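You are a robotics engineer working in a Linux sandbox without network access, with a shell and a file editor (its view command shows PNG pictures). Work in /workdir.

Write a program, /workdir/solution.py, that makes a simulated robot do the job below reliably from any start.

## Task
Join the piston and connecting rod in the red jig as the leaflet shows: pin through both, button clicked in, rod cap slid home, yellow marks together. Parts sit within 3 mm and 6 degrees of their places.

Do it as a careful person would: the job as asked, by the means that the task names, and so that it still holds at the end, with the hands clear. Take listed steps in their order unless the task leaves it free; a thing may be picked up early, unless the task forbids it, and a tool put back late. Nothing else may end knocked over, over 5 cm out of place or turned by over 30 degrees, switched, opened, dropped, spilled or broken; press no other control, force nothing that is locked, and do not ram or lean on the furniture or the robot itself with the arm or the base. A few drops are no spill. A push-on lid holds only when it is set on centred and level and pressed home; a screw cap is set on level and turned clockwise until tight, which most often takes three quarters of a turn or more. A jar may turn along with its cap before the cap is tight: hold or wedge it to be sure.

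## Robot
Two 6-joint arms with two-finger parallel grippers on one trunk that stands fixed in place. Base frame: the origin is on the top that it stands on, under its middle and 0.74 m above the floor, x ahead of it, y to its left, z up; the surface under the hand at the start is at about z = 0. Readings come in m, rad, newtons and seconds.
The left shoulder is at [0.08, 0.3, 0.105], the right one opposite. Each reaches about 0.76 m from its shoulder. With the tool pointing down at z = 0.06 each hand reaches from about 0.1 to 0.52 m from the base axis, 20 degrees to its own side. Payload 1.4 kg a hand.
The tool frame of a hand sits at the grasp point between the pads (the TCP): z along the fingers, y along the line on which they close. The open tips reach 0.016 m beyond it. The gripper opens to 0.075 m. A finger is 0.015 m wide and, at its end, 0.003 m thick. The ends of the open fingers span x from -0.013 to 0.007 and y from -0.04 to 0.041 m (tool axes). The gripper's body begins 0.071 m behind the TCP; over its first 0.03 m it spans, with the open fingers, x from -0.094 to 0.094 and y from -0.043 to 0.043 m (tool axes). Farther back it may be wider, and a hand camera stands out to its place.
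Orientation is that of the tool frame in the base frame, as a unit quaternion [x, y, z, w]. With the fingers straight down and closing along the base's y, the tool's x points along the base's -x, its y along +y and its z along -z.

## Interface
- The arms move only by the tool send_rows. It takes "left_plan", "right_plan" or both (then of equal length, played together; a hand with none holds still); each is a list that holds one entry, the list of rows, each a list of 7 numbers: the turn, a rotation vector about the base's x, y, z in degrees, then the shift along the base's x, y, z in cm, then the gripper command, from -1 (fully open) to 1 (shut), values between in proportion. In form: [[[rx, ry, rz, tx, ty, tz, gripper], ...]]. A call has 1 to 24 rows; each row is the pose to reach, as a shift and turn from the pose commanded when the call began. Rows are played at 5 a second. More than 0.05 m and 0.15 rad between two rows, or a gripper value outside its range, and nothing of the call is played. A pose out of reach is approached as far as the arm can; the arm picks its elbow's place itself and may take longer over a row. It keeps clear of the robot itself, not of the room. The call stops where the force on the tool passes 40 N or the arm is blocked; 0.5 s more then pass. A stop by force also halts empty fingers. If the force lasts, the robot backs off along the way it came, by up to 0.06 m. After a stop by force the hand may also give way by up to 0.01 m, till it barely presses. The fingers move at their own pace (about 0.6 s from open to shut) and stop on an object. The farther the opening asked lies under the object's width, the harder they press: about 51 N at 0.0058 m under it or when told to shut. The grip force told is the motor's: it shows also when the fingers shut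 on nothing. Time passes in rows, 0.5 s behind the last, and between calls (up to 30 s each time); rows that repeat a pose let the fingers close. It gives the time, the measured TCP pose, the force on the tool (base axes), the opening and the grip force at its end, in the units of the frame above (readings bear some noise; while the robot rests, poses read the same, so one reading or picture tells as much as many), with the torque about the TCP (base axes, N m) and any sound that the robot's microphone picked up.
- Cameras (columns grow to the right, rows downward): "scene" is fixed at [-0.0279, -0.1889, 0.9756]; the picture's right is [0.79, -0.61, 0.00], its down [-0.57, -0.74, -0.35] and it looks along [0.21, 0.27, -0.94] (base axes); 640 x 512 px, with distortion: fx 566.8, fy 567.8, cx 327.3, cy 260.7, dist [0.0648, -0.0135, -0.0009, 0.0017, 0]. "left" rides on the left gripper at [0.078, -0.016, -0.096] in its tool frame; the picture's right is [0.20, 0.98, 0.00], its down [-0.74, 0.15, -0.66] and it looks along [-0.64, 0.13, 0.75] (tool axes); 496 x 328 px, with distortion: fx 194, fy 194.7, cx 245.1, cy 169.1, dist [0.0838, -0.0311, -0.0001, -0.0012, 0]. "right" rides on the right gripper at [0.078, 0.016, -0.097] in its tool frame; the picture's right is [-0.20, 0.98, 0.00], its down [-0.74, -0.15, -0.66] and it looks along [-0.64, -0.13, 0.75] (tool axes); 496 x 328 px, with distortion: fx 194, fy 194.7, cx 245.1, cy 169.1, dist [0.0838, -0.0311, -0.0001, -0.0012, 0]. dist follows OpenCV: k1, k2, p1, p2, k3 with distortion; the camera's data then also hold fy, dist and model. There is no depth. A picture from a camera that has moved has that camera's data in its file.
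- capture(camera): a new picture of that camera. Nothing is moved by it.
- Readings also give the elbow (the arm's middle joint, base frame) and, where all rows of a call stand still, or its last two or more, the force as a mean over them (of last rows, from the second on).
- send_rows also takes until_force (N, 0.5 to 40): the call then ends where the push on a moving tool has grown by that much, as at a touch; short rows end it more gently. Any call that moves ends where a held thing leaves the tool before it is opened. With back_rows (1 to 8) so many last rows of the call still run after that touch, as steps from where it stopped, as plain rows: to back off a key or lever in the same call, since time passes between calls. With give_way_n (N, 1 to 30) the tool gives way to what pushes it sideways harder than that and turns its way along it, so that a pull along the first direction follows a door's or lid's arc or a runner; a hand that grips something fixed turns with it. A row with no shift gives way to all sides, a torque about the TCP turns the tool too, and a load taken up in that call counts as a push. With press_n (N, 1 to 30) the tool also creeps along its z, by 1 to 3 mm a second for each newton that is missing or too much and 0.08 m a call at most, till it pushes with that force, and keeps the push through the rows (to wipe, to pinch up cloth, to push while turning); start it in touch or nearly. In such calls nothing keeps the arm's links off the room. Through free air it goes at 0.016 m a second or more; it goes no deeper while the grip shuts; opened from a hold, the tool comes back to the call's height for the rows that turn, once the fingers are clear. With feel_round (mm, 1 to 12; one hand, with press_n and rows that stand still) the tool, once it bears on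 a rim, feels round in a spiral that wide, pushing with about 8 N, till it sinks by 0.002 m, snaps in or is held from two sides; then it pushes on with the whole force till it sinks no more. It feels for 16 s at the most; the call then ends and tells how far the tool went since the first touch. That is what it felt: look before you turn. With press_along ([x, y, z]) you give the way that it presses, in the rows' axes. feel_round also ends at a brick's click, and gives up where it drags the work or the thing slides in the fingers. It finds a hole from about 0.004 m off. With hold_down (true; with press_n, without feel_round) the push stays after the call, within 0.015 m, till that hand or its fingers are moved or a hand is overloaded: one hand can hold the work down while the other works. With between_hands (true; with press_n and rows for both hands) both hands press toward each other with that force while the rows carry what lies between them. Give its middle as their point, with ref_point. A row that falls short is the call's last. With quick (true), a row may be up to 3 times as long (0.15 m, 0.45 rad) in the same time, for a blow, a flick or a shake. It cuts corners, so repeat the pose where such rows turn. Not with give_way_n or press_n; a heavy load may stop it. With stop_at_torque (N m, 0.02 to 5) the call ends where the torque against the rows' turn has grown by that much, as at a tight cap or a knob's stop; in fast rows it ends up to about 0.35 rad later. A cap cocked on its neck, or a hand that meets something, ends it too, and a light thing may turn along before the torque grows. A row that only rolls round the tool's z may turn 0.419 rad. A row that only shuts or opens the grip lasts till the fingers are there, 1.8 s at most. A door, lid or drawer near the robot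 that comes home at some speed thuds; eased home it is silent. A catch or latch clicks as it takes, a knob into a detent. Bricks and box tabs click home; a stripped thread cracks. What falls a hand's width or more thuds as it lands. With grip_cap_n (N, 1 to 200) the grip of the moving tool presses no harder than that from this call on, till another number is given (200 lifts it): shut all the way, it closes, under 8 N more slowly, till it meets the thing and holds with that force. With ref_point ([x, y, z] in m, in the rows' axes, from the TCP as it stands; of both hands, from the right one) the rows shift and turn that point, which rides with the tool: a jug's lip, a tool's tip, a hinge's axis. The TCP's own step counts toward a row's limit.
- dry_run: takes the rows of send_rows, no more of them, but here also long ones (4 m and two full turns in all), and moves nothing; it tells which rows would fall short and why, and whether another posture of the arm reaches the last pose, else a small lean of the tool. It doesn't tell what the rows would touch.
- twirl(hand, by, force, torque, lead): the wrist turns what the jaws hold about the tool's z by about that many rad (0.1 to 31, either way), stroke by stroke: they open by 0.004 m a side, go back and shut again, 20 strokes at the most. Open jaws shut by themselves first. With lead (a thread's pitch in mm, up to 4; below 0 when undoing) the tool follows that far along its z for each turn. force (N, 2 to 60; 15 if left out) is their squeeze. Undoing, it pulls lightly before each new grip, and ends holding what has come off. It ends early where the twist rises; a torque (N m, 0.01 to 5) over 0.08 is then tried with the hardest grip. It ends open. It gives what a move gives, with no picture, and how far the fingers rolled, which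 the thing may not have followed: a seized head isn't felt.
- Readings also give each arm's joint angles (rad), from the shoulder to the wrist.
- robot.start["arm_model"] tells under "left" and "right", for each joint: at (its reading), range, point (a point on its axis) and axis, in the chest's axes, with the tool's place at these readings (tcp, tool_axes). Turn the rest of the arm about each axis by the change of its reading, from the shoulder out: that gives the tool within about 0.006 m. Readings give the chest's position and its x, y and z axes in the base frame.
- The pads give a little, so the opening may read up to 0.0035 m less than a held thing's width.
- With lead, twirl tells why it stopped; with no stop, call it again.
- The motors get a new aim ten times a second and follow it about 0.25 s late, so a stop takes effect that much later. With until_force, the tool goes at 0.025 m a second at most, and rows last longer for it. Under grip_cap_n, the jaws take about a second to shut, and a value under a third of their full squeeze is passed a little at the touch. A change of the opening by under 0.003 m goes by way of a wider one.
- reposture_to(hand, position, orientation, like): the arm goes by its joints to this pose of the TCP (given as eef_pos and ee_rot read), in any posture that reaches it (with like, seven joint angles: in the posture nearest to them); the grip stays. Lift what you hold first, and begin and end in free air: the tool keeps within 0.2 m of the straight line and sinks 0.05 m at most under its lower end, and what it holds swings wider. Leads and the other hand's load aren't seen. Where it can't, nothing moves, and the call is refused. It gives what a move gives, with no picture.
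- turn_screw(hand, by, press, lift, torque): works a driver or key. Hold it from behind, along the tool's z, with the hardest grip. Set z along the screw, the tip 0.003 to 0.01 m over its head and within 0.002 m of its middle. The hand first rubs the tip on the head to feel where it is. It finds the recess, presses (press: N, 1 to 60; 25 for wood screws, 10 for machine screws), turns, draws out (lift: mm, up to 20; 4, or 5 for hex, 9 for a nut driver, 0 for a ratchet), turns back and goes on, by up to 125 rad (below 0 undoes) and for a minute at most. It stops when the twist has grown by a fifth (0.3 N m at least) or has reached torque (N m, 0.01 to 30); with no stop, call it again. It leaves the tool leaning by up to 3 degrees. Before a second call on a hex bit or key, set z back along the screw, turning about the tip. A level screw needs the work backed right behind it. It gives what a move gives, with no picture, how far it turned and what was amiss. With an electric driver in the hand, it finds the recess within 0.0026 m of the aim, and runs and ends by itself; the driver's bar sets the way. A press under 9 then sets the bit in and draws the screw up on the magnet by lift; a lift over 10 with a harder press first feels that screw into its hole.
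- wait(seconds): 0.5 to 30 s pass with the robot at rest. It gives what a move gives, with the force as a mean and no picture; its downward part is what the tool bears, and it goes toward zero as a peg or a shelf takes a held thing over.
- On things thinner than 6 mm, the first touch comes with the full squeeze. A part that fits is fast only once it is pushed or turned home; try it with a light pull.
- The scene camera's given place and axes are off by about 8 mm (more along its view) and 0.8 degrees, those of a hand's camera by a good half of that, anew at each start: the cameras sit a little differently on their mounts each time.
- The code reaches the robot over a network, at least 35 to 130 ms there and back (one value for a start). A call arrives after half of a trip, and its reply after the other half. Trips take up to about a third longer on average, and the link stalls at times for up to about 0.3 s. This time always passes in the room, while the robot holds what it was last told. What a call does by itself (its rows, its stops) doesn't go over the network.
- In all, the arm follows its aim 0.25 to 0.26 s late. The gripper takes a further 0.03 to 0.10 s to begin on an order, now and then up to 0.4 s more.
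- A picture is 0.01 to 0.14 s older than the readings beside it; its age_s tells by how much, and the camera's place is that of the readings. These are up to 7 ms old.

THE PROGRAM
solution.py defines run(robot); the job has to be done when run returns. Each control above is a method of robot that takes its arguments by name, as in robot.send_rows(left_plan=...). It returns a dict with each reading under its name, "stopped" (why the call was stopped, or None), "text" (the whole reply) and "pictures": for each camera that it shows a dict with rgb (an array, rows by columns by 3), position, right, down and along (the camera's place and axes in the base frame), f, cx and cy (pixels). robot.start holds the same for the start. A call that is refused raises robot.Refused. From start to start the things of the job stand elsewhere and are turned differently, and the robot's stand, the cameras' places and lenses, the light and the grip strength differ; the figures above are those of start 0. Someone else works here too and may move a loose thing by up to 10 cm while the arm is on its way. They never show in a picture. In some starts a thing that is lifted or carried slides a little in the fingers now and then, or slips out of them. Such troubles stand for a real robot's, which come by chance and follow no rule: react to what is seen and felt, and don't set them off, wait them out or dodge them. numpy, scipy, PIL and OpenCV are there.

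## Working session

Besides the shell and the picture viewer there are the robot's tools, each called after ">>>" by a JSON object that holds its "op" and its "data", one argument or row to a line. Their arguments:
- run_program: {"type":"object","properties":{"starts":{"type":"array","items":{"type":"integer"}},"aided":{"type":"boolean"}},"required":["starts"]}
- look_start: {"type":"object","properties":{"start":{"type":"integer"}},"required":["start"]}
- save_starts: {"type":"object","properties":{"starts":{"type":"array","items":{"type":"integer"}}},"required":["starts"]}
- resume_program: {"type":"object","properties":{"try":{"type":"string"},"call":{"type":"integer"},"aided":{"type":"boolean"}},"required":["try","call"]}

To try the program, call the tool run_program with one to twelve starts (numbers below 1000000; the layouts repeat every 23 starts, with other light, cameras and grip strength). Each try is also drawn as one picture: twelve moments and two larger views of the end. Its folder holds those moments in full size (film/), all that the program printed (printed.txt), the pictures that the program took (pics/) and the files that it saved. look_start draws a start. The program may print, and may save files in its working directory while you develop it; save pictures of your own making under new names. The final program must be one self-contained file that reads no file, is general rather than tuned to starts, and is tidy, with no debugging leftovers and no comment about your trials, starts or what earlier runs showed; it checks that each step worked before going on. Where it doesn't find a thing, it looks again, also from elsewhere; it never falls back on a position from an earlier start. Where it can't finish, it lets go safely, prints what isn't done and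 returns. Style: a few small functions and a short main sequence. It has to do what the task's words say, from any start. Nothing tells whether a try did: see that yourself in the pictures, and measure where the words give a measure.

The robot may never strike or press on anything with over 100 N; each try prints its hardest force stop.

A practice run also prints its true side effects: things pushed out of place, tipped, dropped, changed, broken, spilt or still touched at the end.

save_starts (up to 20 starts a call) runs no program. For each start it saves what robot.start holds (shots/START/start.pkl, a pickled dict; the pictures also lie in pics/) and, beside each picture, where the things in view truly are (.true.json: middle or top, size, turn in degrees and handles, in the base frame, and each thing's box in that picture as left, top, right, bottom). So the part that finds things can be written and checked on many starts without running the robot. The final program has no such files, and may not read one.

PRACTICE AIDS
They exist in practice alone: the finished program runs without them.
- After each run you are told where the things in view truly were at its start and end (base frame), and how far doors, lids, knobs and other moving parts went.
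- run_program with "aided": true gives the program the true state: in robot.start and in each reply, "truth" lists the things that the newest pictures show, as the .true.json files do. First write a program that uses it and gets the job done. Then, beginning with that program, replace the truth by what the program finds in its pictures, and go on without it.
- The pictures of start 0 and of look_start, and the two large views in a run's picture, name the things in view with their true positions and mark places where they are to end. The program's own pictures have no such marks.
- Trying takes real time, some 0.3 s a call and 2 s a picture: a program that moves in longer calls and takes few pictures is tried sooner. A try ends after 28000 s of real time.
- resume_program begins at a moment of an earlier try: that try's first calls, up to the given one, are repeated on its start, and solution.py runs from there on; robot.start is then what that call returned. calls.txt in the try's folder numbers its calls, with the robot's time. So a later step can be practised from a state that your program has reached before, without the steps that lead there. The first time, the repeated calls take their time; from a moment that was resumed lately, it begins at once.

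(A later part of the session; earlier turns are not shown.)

```bash
cd /workdir/dev; cat p6_arm.py p7_cell.py
```

```text
# ---------------------------------------------------------------- one arm

class Setback(Exception):
    """A move or a step did not work out."""


STIFFNESS = np.array([80, 80, 80, 10, 10, 10.0])
FRICTION = np.array([7, 18, 20, 21, 16, 14]) * 1e-3
SUBSETS = np.array(list(itertools.product((0, 1), repeat=6)))[1:, None]

# How the true joints differ from their readings, as mean and doubt: a fixed offset, a sag under the hand's
# weight and some play for each, then the lean of the arm's foot.
FAULTS = np.array([(0, 0.017)] * 6 + [(0, 0), (0.025, 0.02), (0, 0.025), (0.12, 0.04), (0.11, 0.04), (0.05, 0.05)]
                  + [(-0.002, 0.002)] * 6 + [(0, 0.005)] * 2)
DRIFT = spread(1.2, 0.3)
FOLDED = np.array([0, -0.62, 1.78, 1.35, np.pi / 2, 0])


def reading(reply, name):
    return pose(reply[f"{name}_eef_pos"], Rotation.from_quat(reply[f"{name}_ee_rot"]).as_matrix())


def eased(count):
    return (1 - np.cos(np.linspace(0, np.pi, count + 1)[1:, None])) / 2


class Arm:
    """Drives the soft joints of one arm: each is aimed past its goal by as much as friction holds it back."""

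    def __init__(self, robot, name, belief):
        self.robot, self.name, self.belief, self.side = robot, name, belief, 1 if name == "left" else -1
        self.opening, self.held, self.hold, self.weight = 0.075, None, None, 0.0
        self.snapped, self.finger_fits, self.tried = False, 0, []
        self.read(robot.start)
        self.mount = inv(links(self.side, self.q)[6]) @ View(robot.start["pictures"][name]).T
        self.aim, self.seen_at, self.heading = self.q.copy(), self.q.copy(), np.zeros(6)
        self.friction, self.bias, self.rest = FRICTION.copy(), np.zeros(6), FOLDED
        belief.put(name, FAULTS[:, 0], np.diag(FAULTS[:, 1] ** 2))
        belief.put(f"{name} drift", np.zeros(6), DRIFT)
        belief.put(f"{name} camera", self.mount, spread((3, 3, 7), 0.4, self.mount))

    def read(self, reply):
        """Takes the joints' readings, sharpened by the tool's pose, which is told in finer steps."""
        q, scale = np.array(reply[f"{self.name}_joint angles"])[JOINTS], np.array([6, 6, 6, 1, 1, 1])
        slopes = jacobian(self.side, q) * scale[:, None]
        miss = gap(links(self.side, q)[6], reading(reply, self.name)) * scale
        self.q = q + np.linalg.solve(slopes.T @ slopes + np.eye(6), slopes.T @ miss)
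        self.width = reply[f"{self.name}_gripper_width"]
        self.snapped |= "snap" in str(reply.get("heard"))

    def kinship(self, q):
        """How much of the error that is left over at the last look still holds at q."""
        return np.exp(-np.sum((q - self.seen_at) ** 2) / (2 * 0.35 ** 2))

    def model(self, q):
        """The true pose of the tool at readings q, as a function of the belief."""
        slopes, kinship = jacobian(self.side, q), self.kinship(q)
        reach = -(slopes[:3] + np.cross(slopes[3:].T, -0.1 * links(self.side, q)[6][:3, 2]).T)[2]
        foot, terms = pose((0.06, 0.3 * self.side, 0)), np.array([np.ones(6), reach, self.heading])

        def tool(mean):
            faults = mean[self.name]
            T = links(self.side, q + (faults[:18].reshape(3, 6) * terms).sum(axis=0))[6]
            return moved(foot @ pose(turn=(*faults[18:], 0)) @ inv(foot) @ T, kinship * mean[f"{self.name} drift"])
        return tool

    def tool(self, q=None):
        return self.model(self.q if q is None else q)(self.belief.mean)

    def age_drift(self):
        name, kinship = f"{self.name} drift", self.kinship(self.q)
        slopes = kinship * np.eye(len(self.belief.cov))[self.belief.slots[name]]
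        self.belief.put(name, kinship * self.belief.mean[name], (1 - kinship ** 2) * DRIFT + 0.01 * DRIFT, slopes)
        self.seen_at = self.q.copy()

    def true(self, q):
        return q + self.belief.mean[self.name][:6]

    def readings(self, tools):
        """Roughly the readings for a stack of true tool poses."""
        return joints_for(self.side, tools) - self.belief.mean[self.name][:6]

    def joints(self, T):
        """The readings at which the tool truly has pose T."""
        q = joints_for(self.side, T)
        for _ in range(2):
            if np.isnan(q).any():
                raise Setback("out of reach")
            q = joints_for(self.side, T @ inv(self.tool(q)) @ links(self.side, q)[6])
        if not (slack(q) > 0.03):
            raise Setback("out of reach")
        return q

    def send(self, aims):
        """Plays the aims as rows, with more rows between them where they lie too far apart."""
        tools = [links(self.side, self.aim)[6]]
        for start, end in zip([self.aim, *aims], np.clip(aims, LEAST + 0.04, MOST - 0.04)):
            step = gap(tools[-1], links(self.side, end)[6])
            count = 1 + int(max(np.linalg.norm(step[:3]) / 0.04, np.linalg.norm(step[3:]) / 0.125))
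            tools += list(links(self.side, np.linspace(start, end, count + 1)[1:])[6])
        self.aim = end
        for k in range(0, len(tools) - 1, 24):
            steps = [gap(tools[k], T) for T in tools[k + 1:k + 25]]
            rows = [[*(step[3:] / DEG), *(100 * step[:3]), float(np.clip(1 - self.opening / 0.0375, -1, 1))] for step in steps]
            reply = self.robot.send_rows(**{f"{self.name}_plan": [rows]})
            self.read(reply)
            if reply["stopped"] or any("out of reach" in key for key in reply):
                self.rest_aim()
                raise Setback(f"the {self.name} arm was held up: {reply['stopped'] or 'out of reach'}")

    def rest_aim(self):
        """After a stop it is open what the motors aim at, so they are told anew to stay where they are."""
        self.aim = self.q.copy()
        T = links(self.side, self.q)[6]
        with contextlib.suppress(self.robot.Refused):
            self.read(self.robot.reposture_to(hand=self.name, position=T[:3, 3].tolist(), like=np.insert(self.q, 2, 0).tolist(),
                                              orientation=Rotation.from_matrix(T[:3, :3]).as_quat().tolist()))

    def load(self, q, force=0, point=None):
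        """How far the aim must lie past q for the hand to carry its load and push with a force at a point."""
        slopes = lever(0 * Z if point is None else point - self.tool(q)[:3, 3]) @ jacobian(self.side, q)
        return slopes[:3].T @ (force + self.weight * Z) / STIFFNESS

    def follow(self, path, force=0, learn=False):
        """Moves along a path of readings; a slow move in free air teaches the joints' friction."""
        start, last, aim, aims = self.q, self.q, self.q + self.bias, []
        for q in path:
            going = np.abs(q - last) > 0.0015
            self.heading = np.where(going, np.sign(q - last), self.heading)
            last = np.where(going, q, last)
            aim = np.where(going, q + self.bias + self.friction * self.heading, aim)
            aims.append(aim + self.load(q, force))
        self.send(aims + aims[-1:])
        if learn:
            short = np.where(last != start, last - self.q, 0).clip(-0.012, 0.012)
            self.bias = self.bias + 0.2 * short
            self.friction = np.clip(self.friction + 0.2 * short * self.heading, 0.5 * FRICTION, 2 * FRICTION)

    def sweep(self, postures):
        """Goes through postures on straight lines of the joints, easing into each."""
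        path = [self.q]
        for q in postures:
            path += list(path[-1] + (q - path[-1]) * eased(3 + int(np.abs(q - path[-1]).max() / 0.085)))
        self.follow(path[1:])

    def glide(self, T, speed=0.04, force=None):
        """Goes to a pose on a straight line; a force, be it nil, is given for a move in touch with something."""
        start = self.tool()
        step = gap(start, T)
        count = 3 + int(max(np.linalg.norm(step[:3]) / (0.2 * speed), np.linalg.norm(step[3:]) / 0.06))
        path = [self.joints(moved(start, step * share)) for share in eased(count)]
        self.follow(path, 0 if force is None else force, force is None)

    def settle(self, T, point, within=0.8 * MM, length=0.03, force=None):
        """Nudges as few joints as will do until the tool has pose T, judged at a point; turns count by a length."""
        for _ in range(4):
            weigh = np.diag([1, 1, 0.5, length, length, length]) @ lever(point - self.tool()[:3, 3])
            miss, slopes = weigh @ gap(self.tool(), T), weigh @ jacobian(self.side, self.q) * SUBSETS
            if np.linalg.norm(miss) < within:
                return
            steps = np.linalg.pinv(slopes) @ miss
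            left = np.einsum("ijk,ik->ij", slopes, steps) - miss
            best = np.argmin((left ** 2).sum(axis=1) + 0.0025 ** 2 * (slopes ** 2).sum(axis=(1, 2)))
            self.follow(self.q + steps[best] * eased(4), 0 if force is None else force, force is None)

    def press(self, force, point):
        """Bears on what the hand touches at a point with a growing force, and eases off again."""
        push = self.load(self.q, force, point)
        push = push + self.friction * np.tanh(push / self.friction)
        self.send(self.q + self.bias + push * np.r_[np.linspace(0.2, 1, 7), 1, 1, 1][:, None])
        self.send(np.linspace(self.aim, self.q + self.bias, 4)[1:])

    def grip(self, opening):
        """Opens or shuts the fingers with the arm at ease."""
        self.opening, self.weight = opening, 0.0
        self.send([self.q + self.bias] * 5)


def slack(q):
    """How far the joints are from their ends."""
    return np.nan_to_num(np.minimum(q - LEAST, MOST - q).min(axis=-1), nan=-1)


# ---------------------------------------------------------------- the work cell: what is where, and what is in the way

DOWN = pose(turn=np.diag([-1, 1, -1.0]))


class Cell:
    def __init__(self, robot):
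        self.robot, self.belief = robot, Belief()
        self.arms = [Arm(robot, name, self.belief) for name in ("left", "right")]
        self.known, self.seen, self.views, self.bench, self.clicked = [], set(), [], {}, False
        T = View(robot.start["pictures"]["scene"]).T
        self.belief.put("scene camera", T, spread((6, 6, 14), 0.7, T))

    def other(self, arm):
        return self.arms[arm is self.arms[0]]

    @staticmethod
    def busy(arm):
        return np.abs(arm.q - arm.rest).max() > 0.1

    def holder(self, name):
        return next((arm for arm in self.arms if arm.held == name), None)

    def model(self, name):
        """The pose of a thing in the base frame, as a function of the belief."""
        arm = self.holder(name)
        tool = arm.model(arm.q) if arm else lambda mean: FLAT
        return lambda mean: tool(mean) @ mean[name]

    def where(self, name):
        return self.model(name)(self.belief.mean)

    def forget(self, name):
        if name in self.known:
            self.known.remove(name)
            self.seen.discard(name)

    def bodies(self, without=()):
        """Shapes and poses of the things that are known, and of what stands behind the jig."""
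        bodies = [(KINDS[name].shape, self.where(name)) for name in self.known if name not in without]
        return bodies + [(FIXTURES, FLAT)] + [(BACKDROP, self.where("jig")) for _ in {"jig"} & set(self.known)]

    # ---- seeing

    def look(self, arm=None):
        """Takes a picture with a hand's camera or the scene camera and corrects the belief by it."""
        camera = arm.name if arm else "scene"
        view = View(self.robot.capture(camera=camera)["pictures"][camera])
        view.arm, view.fits, view.finds = arm, {}, {}
        if arm:
            arm.q = joints_for(arm.side, view.T @ inv(arm.mount))
            arm.age_drift()
            view.open[int(view.centre[1] + 0.28 * view.focal[1]):] = 0
        tool = arm.model(arm.q) if arm else lambda mean: FLAT
        view.eye = lambda mean: tool(mean) @ mean[f"{camera} camera"]
        self.frame(view)
        for other in self.arms:
            balls = arm_balls(other.side, other.true(other.q), hand_balls(other.side, other.width))
            view.cover(balls[:10] if other is arm else balls)
        samples = self.bench[camera] = self.bench.get(camera, [])[-9:] + [view.bench_colours()]
        view.balance(np.median(np.vstack(samples + [view.rgb[view.size[1] // 4, ::50]]), axis=0))
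        if arm and arm.finger_fits < 4 and arm.width > 0.074:
            self.fit_fingers(view, tool)
        for name in list(self.known):
            self.track(view, name)
        self.views = self.views[-15:] + [view]
        return view

    def frame(self, view):
        """Gives a view the pose and the screens that are believed now."""
        view.T = view.eye(self.belief.mean)
        view.fingers = [(fingers_shape(round(view.arm.width / MM), True), view.arm.tool())] if view.arm else []
        view.screens = self.bodies() + view.fingers

    def measure(self, view, shape, model, blur, doubt=0, tries=3):
        """Fits a shape where the belief puts it; gives the fit and the call that takes it in."""
        eye = view.T
        guess, slopes = self.belief.linearise(lambda mean: eye @ inv(view.eye(mean)) @ model(mean))
        blur = spread(blur, blur) + swing(eye[:3, 3], guess, 0, 0.05)
        fit = locate(view, shape, guess, slopes @ self.belief.cov @ slopes.T + blur + doubt, tries)

        def accept():
            self.belief.update(slopes, fit.weight, fit.pull, blur)
            self.frame(view)
        return fit, accept

    def fit_fingers(self, view, tool):
        view.screens.pop()
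        fit, accept = self.measure(view, fingers_shape(75, False), tool, 0.4)
        view.fits["fingers"] = fit
        if fit.score > 0.55:
            view.arm.finger_fits += 1
            accept()
        self.frame(view)

    def shifts(self, name):
        """How a thing may have shifted unseen, ever more widely, with the number of fits that it is worth."""
        T = self.belief.mean[name]
        if not self.holder(name):
            return [(resting_doubt(name, T, 4, 5), 3)] * (name in PARTS)
        slip = swing(PAD, T, (4, 0.4, 4), (1.5, 7, 1.5)) + spread(0, (0, 0, 6 * (name == "cap")), T)
        return [(slip, 3), (4 * slip, 10)]

    def track(self, view, name):
        """Corrects the belief by how a known thing looks in a view, allowing for a part having shifted."""
        kind, T, arm = KINDS[name], self.where(name), self.holder(name)
        line = Outline(view, kind.shape, T, 100)
        least = 0.2 if name in self.seen else 0.45
        if len(line.index) < max(15, least * line.whole) or kind.shape.radius * view.scale(T[:3, 3]) < 9:
            return
        fit, accept = self.measure(view, kind.shape, self.model(name), kind.blur)
        frame, shifted = np.kron(np.eye(2), arm.tool()[:3, :3] if arm else np.eye(3)), 0
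        for shift, tries in self.shifts(name):
            if fit.score < kind.sure + 0.15 or fit.surprise > 12:
                wider = self.measure(view, kind.shape, self.model(name), kind.blur, frame @ shift @ frame.T, tries)
                if wider[0].score > max(fit.score + 0.08 * (fit.surprise < 12) - 0.02, kind.sure + 0.05):
                    (fit, accept), shifted = wider, shift
        self.belief.loosen(name, shifted)
        view.fits[name] = fit
        if self.sees(view, name):
            self.seen.add(name)
            accept()

    def adopt(self, view, name, T, doubt):
        """Takes a thing to be about at T if the view bears it out."""
        self.belief.put(name, T, doubt)
        self.known.append(name)
        self.track(view, name)
        if not self.sees(view, name):
            self.forget(name)
        return name in self.known

    @staticmethod
    def sees(view, name):
        fit = view.fits.get(name)
        return bool(fit) and fit.score - 0.005 * fit.surprise * (name in PARTS) > min(KINDS[name].sure, 0.38)

    # ---- keeping clear

    def floor(self):
        """The height under which something unknown may stand."""
        return 0.04 if "piston" in self.known else 0.07

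    def clearance(self, balls, without=()):
        """The free distance around each of a stack of balls, up to 4 cm."""
        return distance(self.bodies(without), balls[..., :3], balls[..., 3] + 0.04) - balls[..., 3]

    def room(self, arm, q, width=None, without=(), floor=0.0):
        """The least free distance around an arm and what it holds, for each of a stack of postures."""
        in_hand = hand_balls(arm.side, arm.width if width is None else width)
        if width is None and arm.held:
            in_hand = np.vstack([in_hand, place_balls(self.belief.mean[arm.held], part_balls(arm.held))])
        balls = arm_balls(arm.side, arm.true(q), in_hand)
        trunk, balls = balls[..., :8, :], balls[..., 4:, :]
        room = np.minimum(balls[..., 2] - balls[..., 3] - floor, self.clearance(balls, (arm.held, *without)))
        other = self.other(arm)
        other = arm_balls(other.side, other.rest, hand_balls(other.side, 0.075)[::3]) + (0, 0, 0, 0.022)
        return np.minimum.reduce([room.min(axis=-1), apart(balls[..., 16:, :], trunk), apart(balls, other)])

    def travel(self, arm, goal, without=()):
        """Takes an arm to a posture on a way that keeps well clear of everything."""
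        def cost(vias):
            ends = [np.broadcast_to(q, (len(vias), 1, 6)) for q in (arm.q, goal)]
            corners = np.concatenate([ends[0], vias, ends[1]], axis=1)
            lengths = np.linalg.norm(np.diff(corners, axis=1) * (1, 1, 1, 0.5, 0.5, 0.3), axis=2)
            path = np.linspace(corners[:, :-1], corners[:, 1:], 12, axis=2)
            room = self.room(arm, path, None, without, self.floor())
            tight = np.maximum(0.03 - room, 0) ** 2 + 0.01 * (slack(path) < 0.02)
            return (lengths * (1 + 8000 * tight.mean(axis=2))).sum(axis=1), lengths.sum(axis=1)

        best = np.linspace(arm.q, goal, 4)[1:3]
        (least,), (length,) = cost(best[None])
        postures = [goal]
        if least > 1.15 * length + 0.05:
            for width in (0.5, 0.4, 0.3, 0.2, 0.15, 0.1, 0.06):
                vias = best + width * (DICE.normal(size=(24, 1, 6)) + DICE.normal(size=(24, 2, 6))) * (0.7, 0.5, 0.5, 0.6, 0.4, 0.4)
                vias = np.clip(vias, LEAST + 0.1, MOST - 0.1)
                costs = cost(vias)[0]
                if costs.min() < least:
                    least, best = costs.min(), vias[costs.argmin()]
                    postures = [*best, goal]
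        corners = np.array([arm.q, *postures])
        room = self.room(arm, np.linspace(corners[:-1], corners[1:], 25, axis=1).reshape(-1, 6), None, without)
        if room.min() < min(room[0], room[-1], 0.008) - 0.004:
            raise Setback(f"no clear way for the {arm.name} arm")
        arm.sweep(postures)

    def use(self, arm):
        """Parks the other arm."""
        if self.busy(self.other(arm)):
            self.travel(self.other(arm), self.other(arm).rest)
        return arm

    def choose_rests(self):
        """Picks for each arm a folded posture well away from the jig."""
        for arm in self.arms:
            postures = np.array([(turn, *FOLDED[1:]) for turn in np.linspace(-1.6, 1.6, 17)])
            tools = links(arm.side, postures)[6][:, :3, 3]
            away = np.minimum(np.linalg.norm((tools - carry(self.where("jig"), (0.07, 0, 0)))[:, :2], axis=1), 0.42)
            room = np.minimum(self.room(arm, postures), 0.04)
            arm.rest = postures[np.argmax(away + 12 * room - 0.03 * np.abs(postures[:, 0]))]

    def look_at(self, point, distance, arms=None, slant=0):
        """Brings a hand's camera to a fresh viewpoint of a point, slanted by about so many degrees, and looks."""
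        options = []
        for arm, farther in itertools.product(arms or [arm for arm in self.arms if not arm.held], (0, 0.035, 0.08)):
            bearing = np.arctan2(point[1] - 0.3 * arm.side, point[0] - 0.06)
            leans = np.array(list(itertools.product((0, 12, 24, 36, 50), (-25, 0, 25), range(-90, 91, 30)))) * DEG
            tools = turns(2, bearing) @ turns(1, -leans[:, 0]) @ turns(0, leans[:, 1]) @ DOWN @ turns(2, leans[:, 2])
            cameras = tools @ self.belief.mean[f"{arm.name} camera"]
            sights = cameras[:, :3, :3] @ unit((0, -0.42, 1))
            eyes = point - (distance + farther) * sights
            tools[:, :3, 3] = eyes - cameras[:, :3, 3]
            postures = arm.readings(tools)
            fit = slack(postures) > 0.1
            fit[fit] = self.room(arm, postures[fit], floor=self.floor()) > 0.02
            stale = sum(np.exp(-np.sum((eyes - view.T[:3, 3]) ** 2, axis=1) / 0.07 ** 2) for view in self.views[-8:])
            costs = 3 * np.abs(np.cos(slant * DEG) + sights[:, 2]) + stale + 8 * farther
            costs += 0.2 * np.linalg.norm(postures - arm.q, axis=1)
            for shape, T in self.bodies(PARTS):
                costs += 2 * shape.hides(carry(inv(T), point + 0.01 * Z), carry(inv(T), eyes))
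            costs += 0.4 * self.busy(self.other(arm))
            options += [(costs[k], arm, postures[k]) for k in np.flatnonzero(fit)]
        for _, arm, q in sorted(options, key=lambda option: option[0])[:3]:
            with contextlib.suppress(Setback):
                self.travel(self.use(arm), q)
                return self.look(arm)
        return None

    def close_up(self, name, T, slant=0):
        shape = KINDS[name].shape
        return self.look_at(carry(T, shape.middle), 0.17 + 0.5 * shape.radius, slant=slant)

    def inspect(self, name, slant=0):
        """Looks at a known thing from a fresh viewpoint; tells whether it is seen where it is believed."""
        view = self.close_up(name, self.where(name), slant)
        return bool(view) and self.sees(view, name)


def apart(balls, others):
    a, b = balls.astype(np.float32), np.swapaxes(others, -1, -2).astype(np.float32)
    squares = (a[..., :3] ** 2).sum(axis=-1)[..., None] + (b[..., :3, :] ** 2).sum(axis=-2)[..., None, :]
    return (np.sqrt(np.abs(squares - 2 * a[..., :3] @ b[..., :3, :])) - a[..., 3:] - b[..., 3:, :]).min(axis=(-1, -2))
```

```bash
cd /workdir/dev; cat p8_find.py p9_plan.py
```

```text
# ---------------------------------------------------------------- finding things

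# Where the furniture stands from the jig, and the doubt about it (mm, degrees).
FURNITURE = {"cradle": ((-215, 25, 0), (25, 8, 0.3), 1.5), "sockets": ((360, -8, 0), (25, 8, 0.3), 1.5),
             "leaflet": ((70, 225, 0), (110, 30, 0.3), 7)}


def first_views(cell):
    """Pictures in which to seek the jig: with the folded arms turned this way and that, then from the hands."""
    for turn in (0, 0.9):
        for arm in cell.arms:
            arm.rest = np.r_[turn, FOLDED[1:]]
            arm.sweep([arm.rest])
        yield cell.look()
    for arm in cell.arms:
        arm.rest = FOLDED
    for arm, y in itertools.product(cell.arms, (0.1, 0, 0.2)):
        yield cell.look_at(np.array([0.24, y * arm.side, 0]), 0.28, [arm])


def find_jig(cell):
    shape = KINDS["jig"].shape
    for view in filter(None, first_views(cell)):
        for rough in search(view, "jig", blobs(view, KINDS["jig"], 0.28 * X, 0.36, 3))[:2]:
            doubt = spread((8, 8, 1), (0.1, 0.1, 2)) + swing(view.T[:3, 3], rough.T, 8, 2.5 if view.arm else 0.7)
            starts = [laid(rough.T, 0) @ pose((x, 0, 0)) for x in np.linspace(-0.05, 0.05, 15)]
            fit = max((Fit(view, shape, T, doubt, T, (7, 5, 3, 2, 1.5)) for T in starts), key=merit_of)
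            if min(fit.shown, fit.score) > 0.5 and cell.adopt(view, "jig", laid(fit.T, 0), spread((25, 25, 0.2), (0.05, 0.05, 2))):
                return view
    raise Setback("the red jig is nowhere to be seen")


def survey(cell):
    """Folds the arms, finds the furniture and lets each hand's camera learn its errors on the jig."""
    view = find_jig(cell)
    for name, (place, shift, yaw) in FURNITURE.items():
        T = cell.where("jig") @ pose(np.array(place) * MM)
        cell.belief.put(name, T, spread(shift, (0.1, 0.1, yaw), T))
        cell.known.append(name)
        cell.track(view, name)
    cell.choose_rests()
    for arm in cell.arms:
        for along in (0.07, 0.07 - 0.1 * arm.side, 0.07 + 0.05 * arm.side):
            cell.look_at(carry(cell.where("jig"), (along, 0, 0.03)), 0.25, [arm])


def gaps(cell, name, T):
    """How far the points of a part at pose T are from the things that are known."""
    return distance(cell.bodies([name]), carry(T, KINDS[name].shape.at[::5]), 0.01)


def stands_free(cell, name, T):
    return np.mean(gaps(cell, name, T) < -2 * MM) < 0.12


def sightings(cell, name, tried):
    """Where the recent pictures may show a part, other than at the places tried; the likeliest first."""
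    kind, fits = KINDS[name], []
    for view in cell.views[::-1]:
        if name not in view.finds:
            view.screens = cell.bodies() + view.fingers
            view.finds[name] = search(view, name, blobs(view, kind, carry(cell.where("jig"), (0.07, 0, 0)), 0.6, 4))
        fits += [fit for fit in view.finds[name] if fit.merit > kind.sure - 0.15 and stands_free(cell, name, fit.T)
                 and all(np.linalg.norm(fit.T[:3, 3] - place) > 0.03 for place in tried)]
        if any(fit.merit > kind.sure + 0.15 for fit in fits):
            break
    places = np.array([fit.T[:3, 3] for fit in fits])

    def support(fit):
        return fit.merit + 0.02 * min(np.sum(np.linalg.norm(places - fit.T[:3, 3], axis=1) < 0.02), 8)
    return sorted(fits, key=support, reverse=True)


def confirm(cell, name, T):
    """Looks closely for a part on the bench about at T, from as many sides as it takes to tell how it rests."""
    kind, views, rivals = KINDS[name], [], []

    def doubt(T, shift):
        propped = gaps(cell, name, T).min() < 2 * MM
        return resting_doubt(name, T, shift, 4) + propped * spread((0, 0, 2), (4, 4, 0))

    def merit(rival, view):
        fit = locate(view, kind.shape, rival.T, doubt(rival.T, 2) + swing(view.T[:3, 3], rival.T, 1.5, 0.4), 2)
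        return fit.merit * kind.allowances[rival.way]

    for slant in (0, 40, 30, 20):
        view = cell.close_up(name, T, slant)
        if not view:
            break
        views.append(view)
        pixels = [view.project(kind.spot(T)), *blobs(view, kind, carry(T, kind.shape.middle), 0.05 + kind.shape.radius, 2)]
        rivals = rivals[:3] + [fit for fit in search(view, name, pixels, True) if stands_free(cell, name, fit.T)][:5]
        if not rivals:
            break
        merits = np.array([[merit(rival, view) for view in views] for rival in rivals])
        order = np.argsort(-merits.mean(axis=1))
        rivals, merits = [rivals[k] for k in order], merits[order]
        T = rivals[0].T
        if merits[0].max() < kind.sure - 0.15 + 0.05 * len(views):
            break
        lead = min([(merits[0] - row).sum() for row, rival in zip(merits, rivals) if rival.way != rivals[0].way], default=1)
        if np.sum(merits[0] > kind.sure) > 1 and (lead > 0.12 or len(views) > 3):
            if cell.adopt(view, name, T, doubt(T, 4)):
                return True
    return False


def find(cell, name):
    """Finds a part in the recent pictures, or else in new ones of where these show the least of the bench."""
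    grid = carry(cell.where("jig"), box(np.arange(-0.45, 0.6, 0.03), np.arange(-0.3, 0.23, 0.03), [0.012]))
    reach = np.hypot(grid[:, 0] - 0.06, np.abs(grid[:, 1]) - 0.3)
    grid = grid[(reach > 0.08) & (reach < 0.54) & (cell.clearance(np.c_[grid, 0 * reach]) > 5 * MM)]
    near = np.exp(-np.sum((grid[:, None] - grid) ** 2, axis=2) / 0.09 ** 2)
    open_to_doubt, tried = np.ones(len(grid)), []
    for looked in range(16):
        while (fits := sightings(cell, name, tried)) and (fits[0].merit > KINDS[name].sure or len(tried) <= looked // 2):
            tried.append(fits[0].T[:3, 3])
            if confirm(cell, name, fits[0].T):
                return
        tried = tried if looked != 8 else []
        shown = [view.shows(grid) * ramp(np.array([view.scale(p) for p in grid]), 350, 900) for view in cell.views]
        spot = np.argmax(near @ (open_to_doubt * np.prod(1 - 0.8 * np.array(shown), axis=0)))
        open_to_doubt *= 1 - 0.8 * near[spot]
        cell.look_at(grid[spot], 0.24)
    raise Setback(f"the {name} is nowhere to be seen")


def overlook(cell):
    """Looks with the scene camera while both arms are out of the way."""
    for arm in cell.arms:
        cell.use(arm)
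    cell.look()


def relocate(cell, name):
    """Finds a part anew that is not quite where it was believed to be."""
    T = cell.where(name)
    cell.forget(name)
    cell.views = []
    if carry(T, KINDS[name].shape.points)[:, 2].min() > 8 * MM:
        for slant in (10, 35):
            view = cell.close_up(name, T, slant)
            fit = view and locate(view, KINDS[name].shape, T, spread(7, 10), 20)
            if fit and fit.score > KINDS[name].sure + 0.05 and cell.adopt(view, name, fit.T, spread(3, 4)):
                if cell.inspect(name, 25):
                    return
                cell.forget(name)
    if not confirm(cell, name, moved(T, -Z * carry(T, KINDS[name].shape.points)[:, 2].min())):
        overlook(cell)
        find(cell, name)


def verify(cell, name):
    """Makes sure by a fresh look where a part is."""
    if name not in cell.belief.mean:
        find(cell, name)
    elif not (name in cell.known and (cell.inspect(name) or cell.inspect(name, 30))):
        relocate(cell, name)


# ---------------------------------------------------------------- taking hold

HOVER = 0.05
WEIGHTS = {"piston": 3.0, "rod": 4.0, "pin": 0.7, "button": 0.4, "cap": 1.0}


def grasps(site, closing, width, leans, cost=0.0):
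    """Tool poses in a part's frame, with width and cost, that close on a site (mm); leans count from -z, or else x."""
    for way, lean in itertools.product((closing, -closing), leans):
        ahead = carry(spin(closing, lean), X if closing[2] else -Z)
        axes = np.array([np.cross(way, ahead), way, ahead]).T
        yield pose(np.array(site) * MM - axes @ PAD, axes), width * MM, cost


def aligned(choices, axis, share, value):
    """Shifts grasps of a flat part along an axis until a share of the fingers' breadth on it lies under a value (mm)."""
    z = np.linspace(-20, 16, 37)
    outline = np.vstack([np.c_[x, 0 * z, z] for x in finger_section(z)[:2]]) * MM
    for grip, width, cost in choices:
        points = carry(grip, outline)
        along = points[points[:, 2] < 9 * MM] @ axis
        yield moved(grip, axis * (value * MM - along.min() - share * np.ptp(along))), width, cost


def unhindered(name, *choices):
    """Those grasps in which nothing wider comes between the fingers, even if they are a little off."""
    for grip, width, cost in itertools.chain(*choices):
        x, y, z = carry(inv(grip), KINDS[name].shape.at).T / MM
        low, high, _ = finger_section(z)
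        if np.abs(y[(z < 18) & (x > low - 2) & (x < high + 2)]).max() * MM < width / 2 + 1.5 * MM:
            yield grip, width, cost


UPRIGHT = range(-40, 41, 10)
GRASPS = {
    "piston": [*unhindered("piston", grasps((-6.9, 0, 17), X, 43.6, UPRIGHT), grasps((-6.9, 0, -17), X, 43.6, range(140, 221, 10)),
                           *(grasps((-3.9, 30 * s, 0), X, 49.6, range(-40 * s, -141 * s, -10 * s), 1) for s in (1, -1)),
                           *(grasps((0, 26 * s, 0), Z, 50.8, range(-35 * s, -146 * s, -10 * s), 1) for s in (1, -1)))],
    "rod": [*aligned(grasps((85, 0, -1), Y, 22, UPRIGHT), X, 1, 96.5)],
    "pin": [*grasps((0, 0, 15), Y, 18.8, around(10)), *grasps((0, 0, 3), Y, 18.8, around(10), 0.3)],
    "button": [*grasps((0, 0, 4), Y, 23, around(10)), *grasps((0, 0, 0), Y, 23, range(100, 261, 10), 0.3)],
    "cap": [*(row for s in (1, -1) for row in aligned(grasps((10.25, 0, 1.5), X, 20.5, UPRIGHT), s * Y, 0, 25.5)
              if abs(carry(row[0], PAD)[1]) < 36 * MM), *aligned(grasps((25, 0, 0), X, 11.8, UPRIGHT, 4), Y, 0.5, 0)],
}
SLIDING_GRASPS = {"rod": GRASPS["rod"], "cap": [row for row in GRASPS["cap"] if row[1] < 15 * MM]}

# How a part may be set down between two grasps: the attitude in which it comes to rest, and others that tip into it.
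PARKINGS = {"piston": [[FLAT], [spin(X, 90)], [spin(X, -90)]], "pin": [[FLAT], [spin(Y, 90)]],
            "button": [[FLAT, spin(Y, 20)], [spin(Y, 90), spin(Y, 105)]]}


def twins(name, T):
    """The poses that a part's symmetry makes the same as T, as far as they can matter to a grasp."""
    if name not in ("pin", "button"):
        return T[None]
    ends = [T, T @ spin(X, 180)] if name == "pin" else [T]
    if abs(T[2, 2]) > 0.95:
        return np.array([max(ends, key=lambda end: end[2, 2]) @ spin(Z, yaw) for yaw in around(20)])
    return np.array([end @ pose(turn=np.arctan2(-end[2, 1], -end[2, 0]) * Z) for end in ends])


def tightness(margin):
    return np.where(margin > -2 * MM, (np.maximum(6 * MM - margin, 0) / (3 * MM)) ** 2, np.inf)


def strain(arm, tools):
    """What it costs an arm to come down to each of a stack of tool poses, if nothing but the bench is in the way."""
    costs = np.full(tools.shape[:-2], np.inf)
    fit = (tools[..., 2, 2] < -0.55) & (np.abs(tools[..., 2, 1]) < 0.3)
    fit[fit] = slack(arm.readings(tools[fit])) > 0.1
    tools, balls = tools[fit], hand_balls(arm.side, 0.04)
    postures = arm.readings(tools)
    free = np.minimum(slack(postures), slack(arm.readings(raised(tools, HOVER))))
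    lowest = (tools[:, 2, :3] @ balls[:, :3].T - balls[:, 3]).min(axis=1, initial=1) + tools[:, 2, 3]
    lean = np.arccos(-tools[:, 2, 2].clip(-1, 1)) / (35 * DEG)
    stretch = np.maximum(np.linalg.norm(tools[:, :2, 3] - (0.06, 0.3 * arm.side), axis=1) - 0.38, 0) / 0.08
    again = sum(1.5 * np.exp(-np.sum((postures - q) ** 2, axis=1) / 0.3 ** 2) for q in arm.tried)
    costs[fit] = np.where((free > 0.1) & (lowest > 0), 0.5 * (lean ** 2 + lean ** 4 + stretch ** 2) + again
                          + tightness(lowest + 3 * MM) + (np.maximum(0.3 - free, 0) / 0.15) ** 2, np.inf)
    return costs


def crowding(cell, arm, name, tools, widths):
    """What the things around add to the cost of some tool poses, and how wide the fingers had best be open there."""
    costs, openings = np.zeros(len(tools)), np.zeros(len(tools))
    for width in np.unique(widths):
        rows = widths == width
        postures = arm.readings(np.array([raised(tools[rows], height) for height in (0, 0.015, HOVER)]))
        spare = np.array([max(18 * MM, 0.47 * width), 12 * MM, 7 * MM])
        each = np.array([tightness(cell.room(arm, postures, width + more, [name], -1).min(axis=0)) for more in spare])
        each += np.array([[0], [0.3], [1.2]])
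        costs[rows], openings[rows] = each.min(axis=0), width + spare[each.argmin(axis=0)]
    return costs, openings


class Holds:
    """The cost of each grasp by each arm for each of a stack of poses of a part."""

    def __init__(self, cell, name, poses, choices=None):
        self.cell, self.name, self.poses, self.checked = cell, name, poses, set()
        self.grips, self.widths, extra = map(np.array, zip(*(choices or GRASPS[name])))
        self.costs = np.hstack([strain(arm, poses[:, None] @ self.grips) + extra for arm in cell.arms])
        self.openings = np.zeros_like(self.costs)

    def check(self, rows):
        """Adds the cost of crowding to some rows; tells whether they all had it already."""
        rows = set(rows) - self.checked
        for row, (k, arm) in itertools.product(rows, enumerate(self.cell.arms)):
            usable = np.flatnonzero(np.isfinite(self.costs[row].reshape(2, -1)[k]))
            more, openings = crowding(self.cell, arm, self.name, self.poses[row] @ self.grips[usable], self.widths[usable])
            self.costs[row, usable + k * len(self.grips)] += more
            self.openings[row, usable + k * len(self.grips)] = openings
        self.checked |= rows
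        return not rows

    def hold(self, row, column):
        k, grip = divmod(column, len(self.grips))
        return Hold(self.cell.arms[k], self.poses[row], self.grips[grip], self.widths[grip], self.openings[row, column])


Hold = collections.namedtuple("Hold", "arm pose grip width opening")


def parkings(cell, name):
    """Poses on free spots of the bench, a number for the rest that each leads to, and whether it is that rest."""
    shape, poses, states, final = KINDS[name].shape, [], [], []
    spots = carry(cell.where("jig"), box(np.arange(-0.3, 0.5, 0.085), (-0.16, -0.11, 0.11, 0.16), [0])) * (1, 1, 0)
    spots = spots[np.linalg.norm(spots, axis=1) > 0.14]
    for k, attitudes in enumerate(PARKINGS.get(name, [[FLAT]])):
        upright = len(twins(name, attitudes[0])) > 2
        for (n, spot), attitude, yaw in itertools.product(enumerate(spots), attitudes, around(30)):
            T = resting(shape, [attitude], [yaw])[0]
            poses.append(moved(T, spot - carry(T, shape.middle) * (1, 1, 0)))
            states.append(((k * 100 + n) * 360 + yaw * (not upright)))
            final.append(attitude is attitudes[0])
    poses = np.array(poses)
    free = cell.clearance(place_balls(poses, part_balls(name)), [name]).min(axis=1) > 0.015
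    return poses[free], np.unique(np.array(states)[free], return_inverse=True)[1], np.array(final)[free]


def route(holds, states, final):
    """The cheapest chain of grasps from the last state but one to the last, as (row, column, row) and its cost."""
    placing = holds.costs * np.where(states == states.max(), 2, 1)[:, None] + 0.5 * ~final[:, None]
    picking = np.where(final[:, None], holds.costs, np.inf)
    to_go = np.r_[np.full(states.max(), np.inf), 0]
    for _ in range(5):
        onward = placing + to_go[states][:, None]
        totals = picking + onward.min(axis=0) + 2.5
        np.minimum.at(to_go, states, totals.min(axis=1))
    state, chain = states.max() - 1, []
    while np.isfinite(to_go[state]) and state != states.max() and len(chain) < 5:
        row, column = np.unravel_index(np.where((states == state)[:, None], totals, np.inf).argmin(), totals.shape)
        chain.append((row, column, onward[:, column].argmin()))
        state = states[chain[-1][2]]
    return chain, to_go[-2]


def plan(cell, name, goal):
    """The next grasp on a part's way to a goal, the hold with which it ends, and whether that is at the goal."""
    starts, goals = twins(name, cell.where(name)), twins(name, goal)
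    for direct in (True, False):
        poses, states, final = (np.zeros((0, 4, 4)), np.zeros(0, int), np.zeros(0, bool)) if direct else parkings(cell, name)
        states = np.r_[states, np.repeat(states.max(initial=-1) + np.array([1, 2]), (len(starts), len(goals)))]
        final = np.r_[final, np.ones(len(starts) + len(goals), bool)]
        holds = Holds(cell, name, np.vstack([poses, starts, goals]))
        chain, cost = route(holds, states, final)
        while not holds.check(row for link in chain for row in link[::2]):
            chain, cost = route(holds, states, final)
        if chain and (cost < 6 or not direct):
            start, column, end = chain[0]
            return holds.hold(start, column), holds.hold(end, column), len(chain) == 1
    raise Setback(f"no way to grasp the {name}")
```

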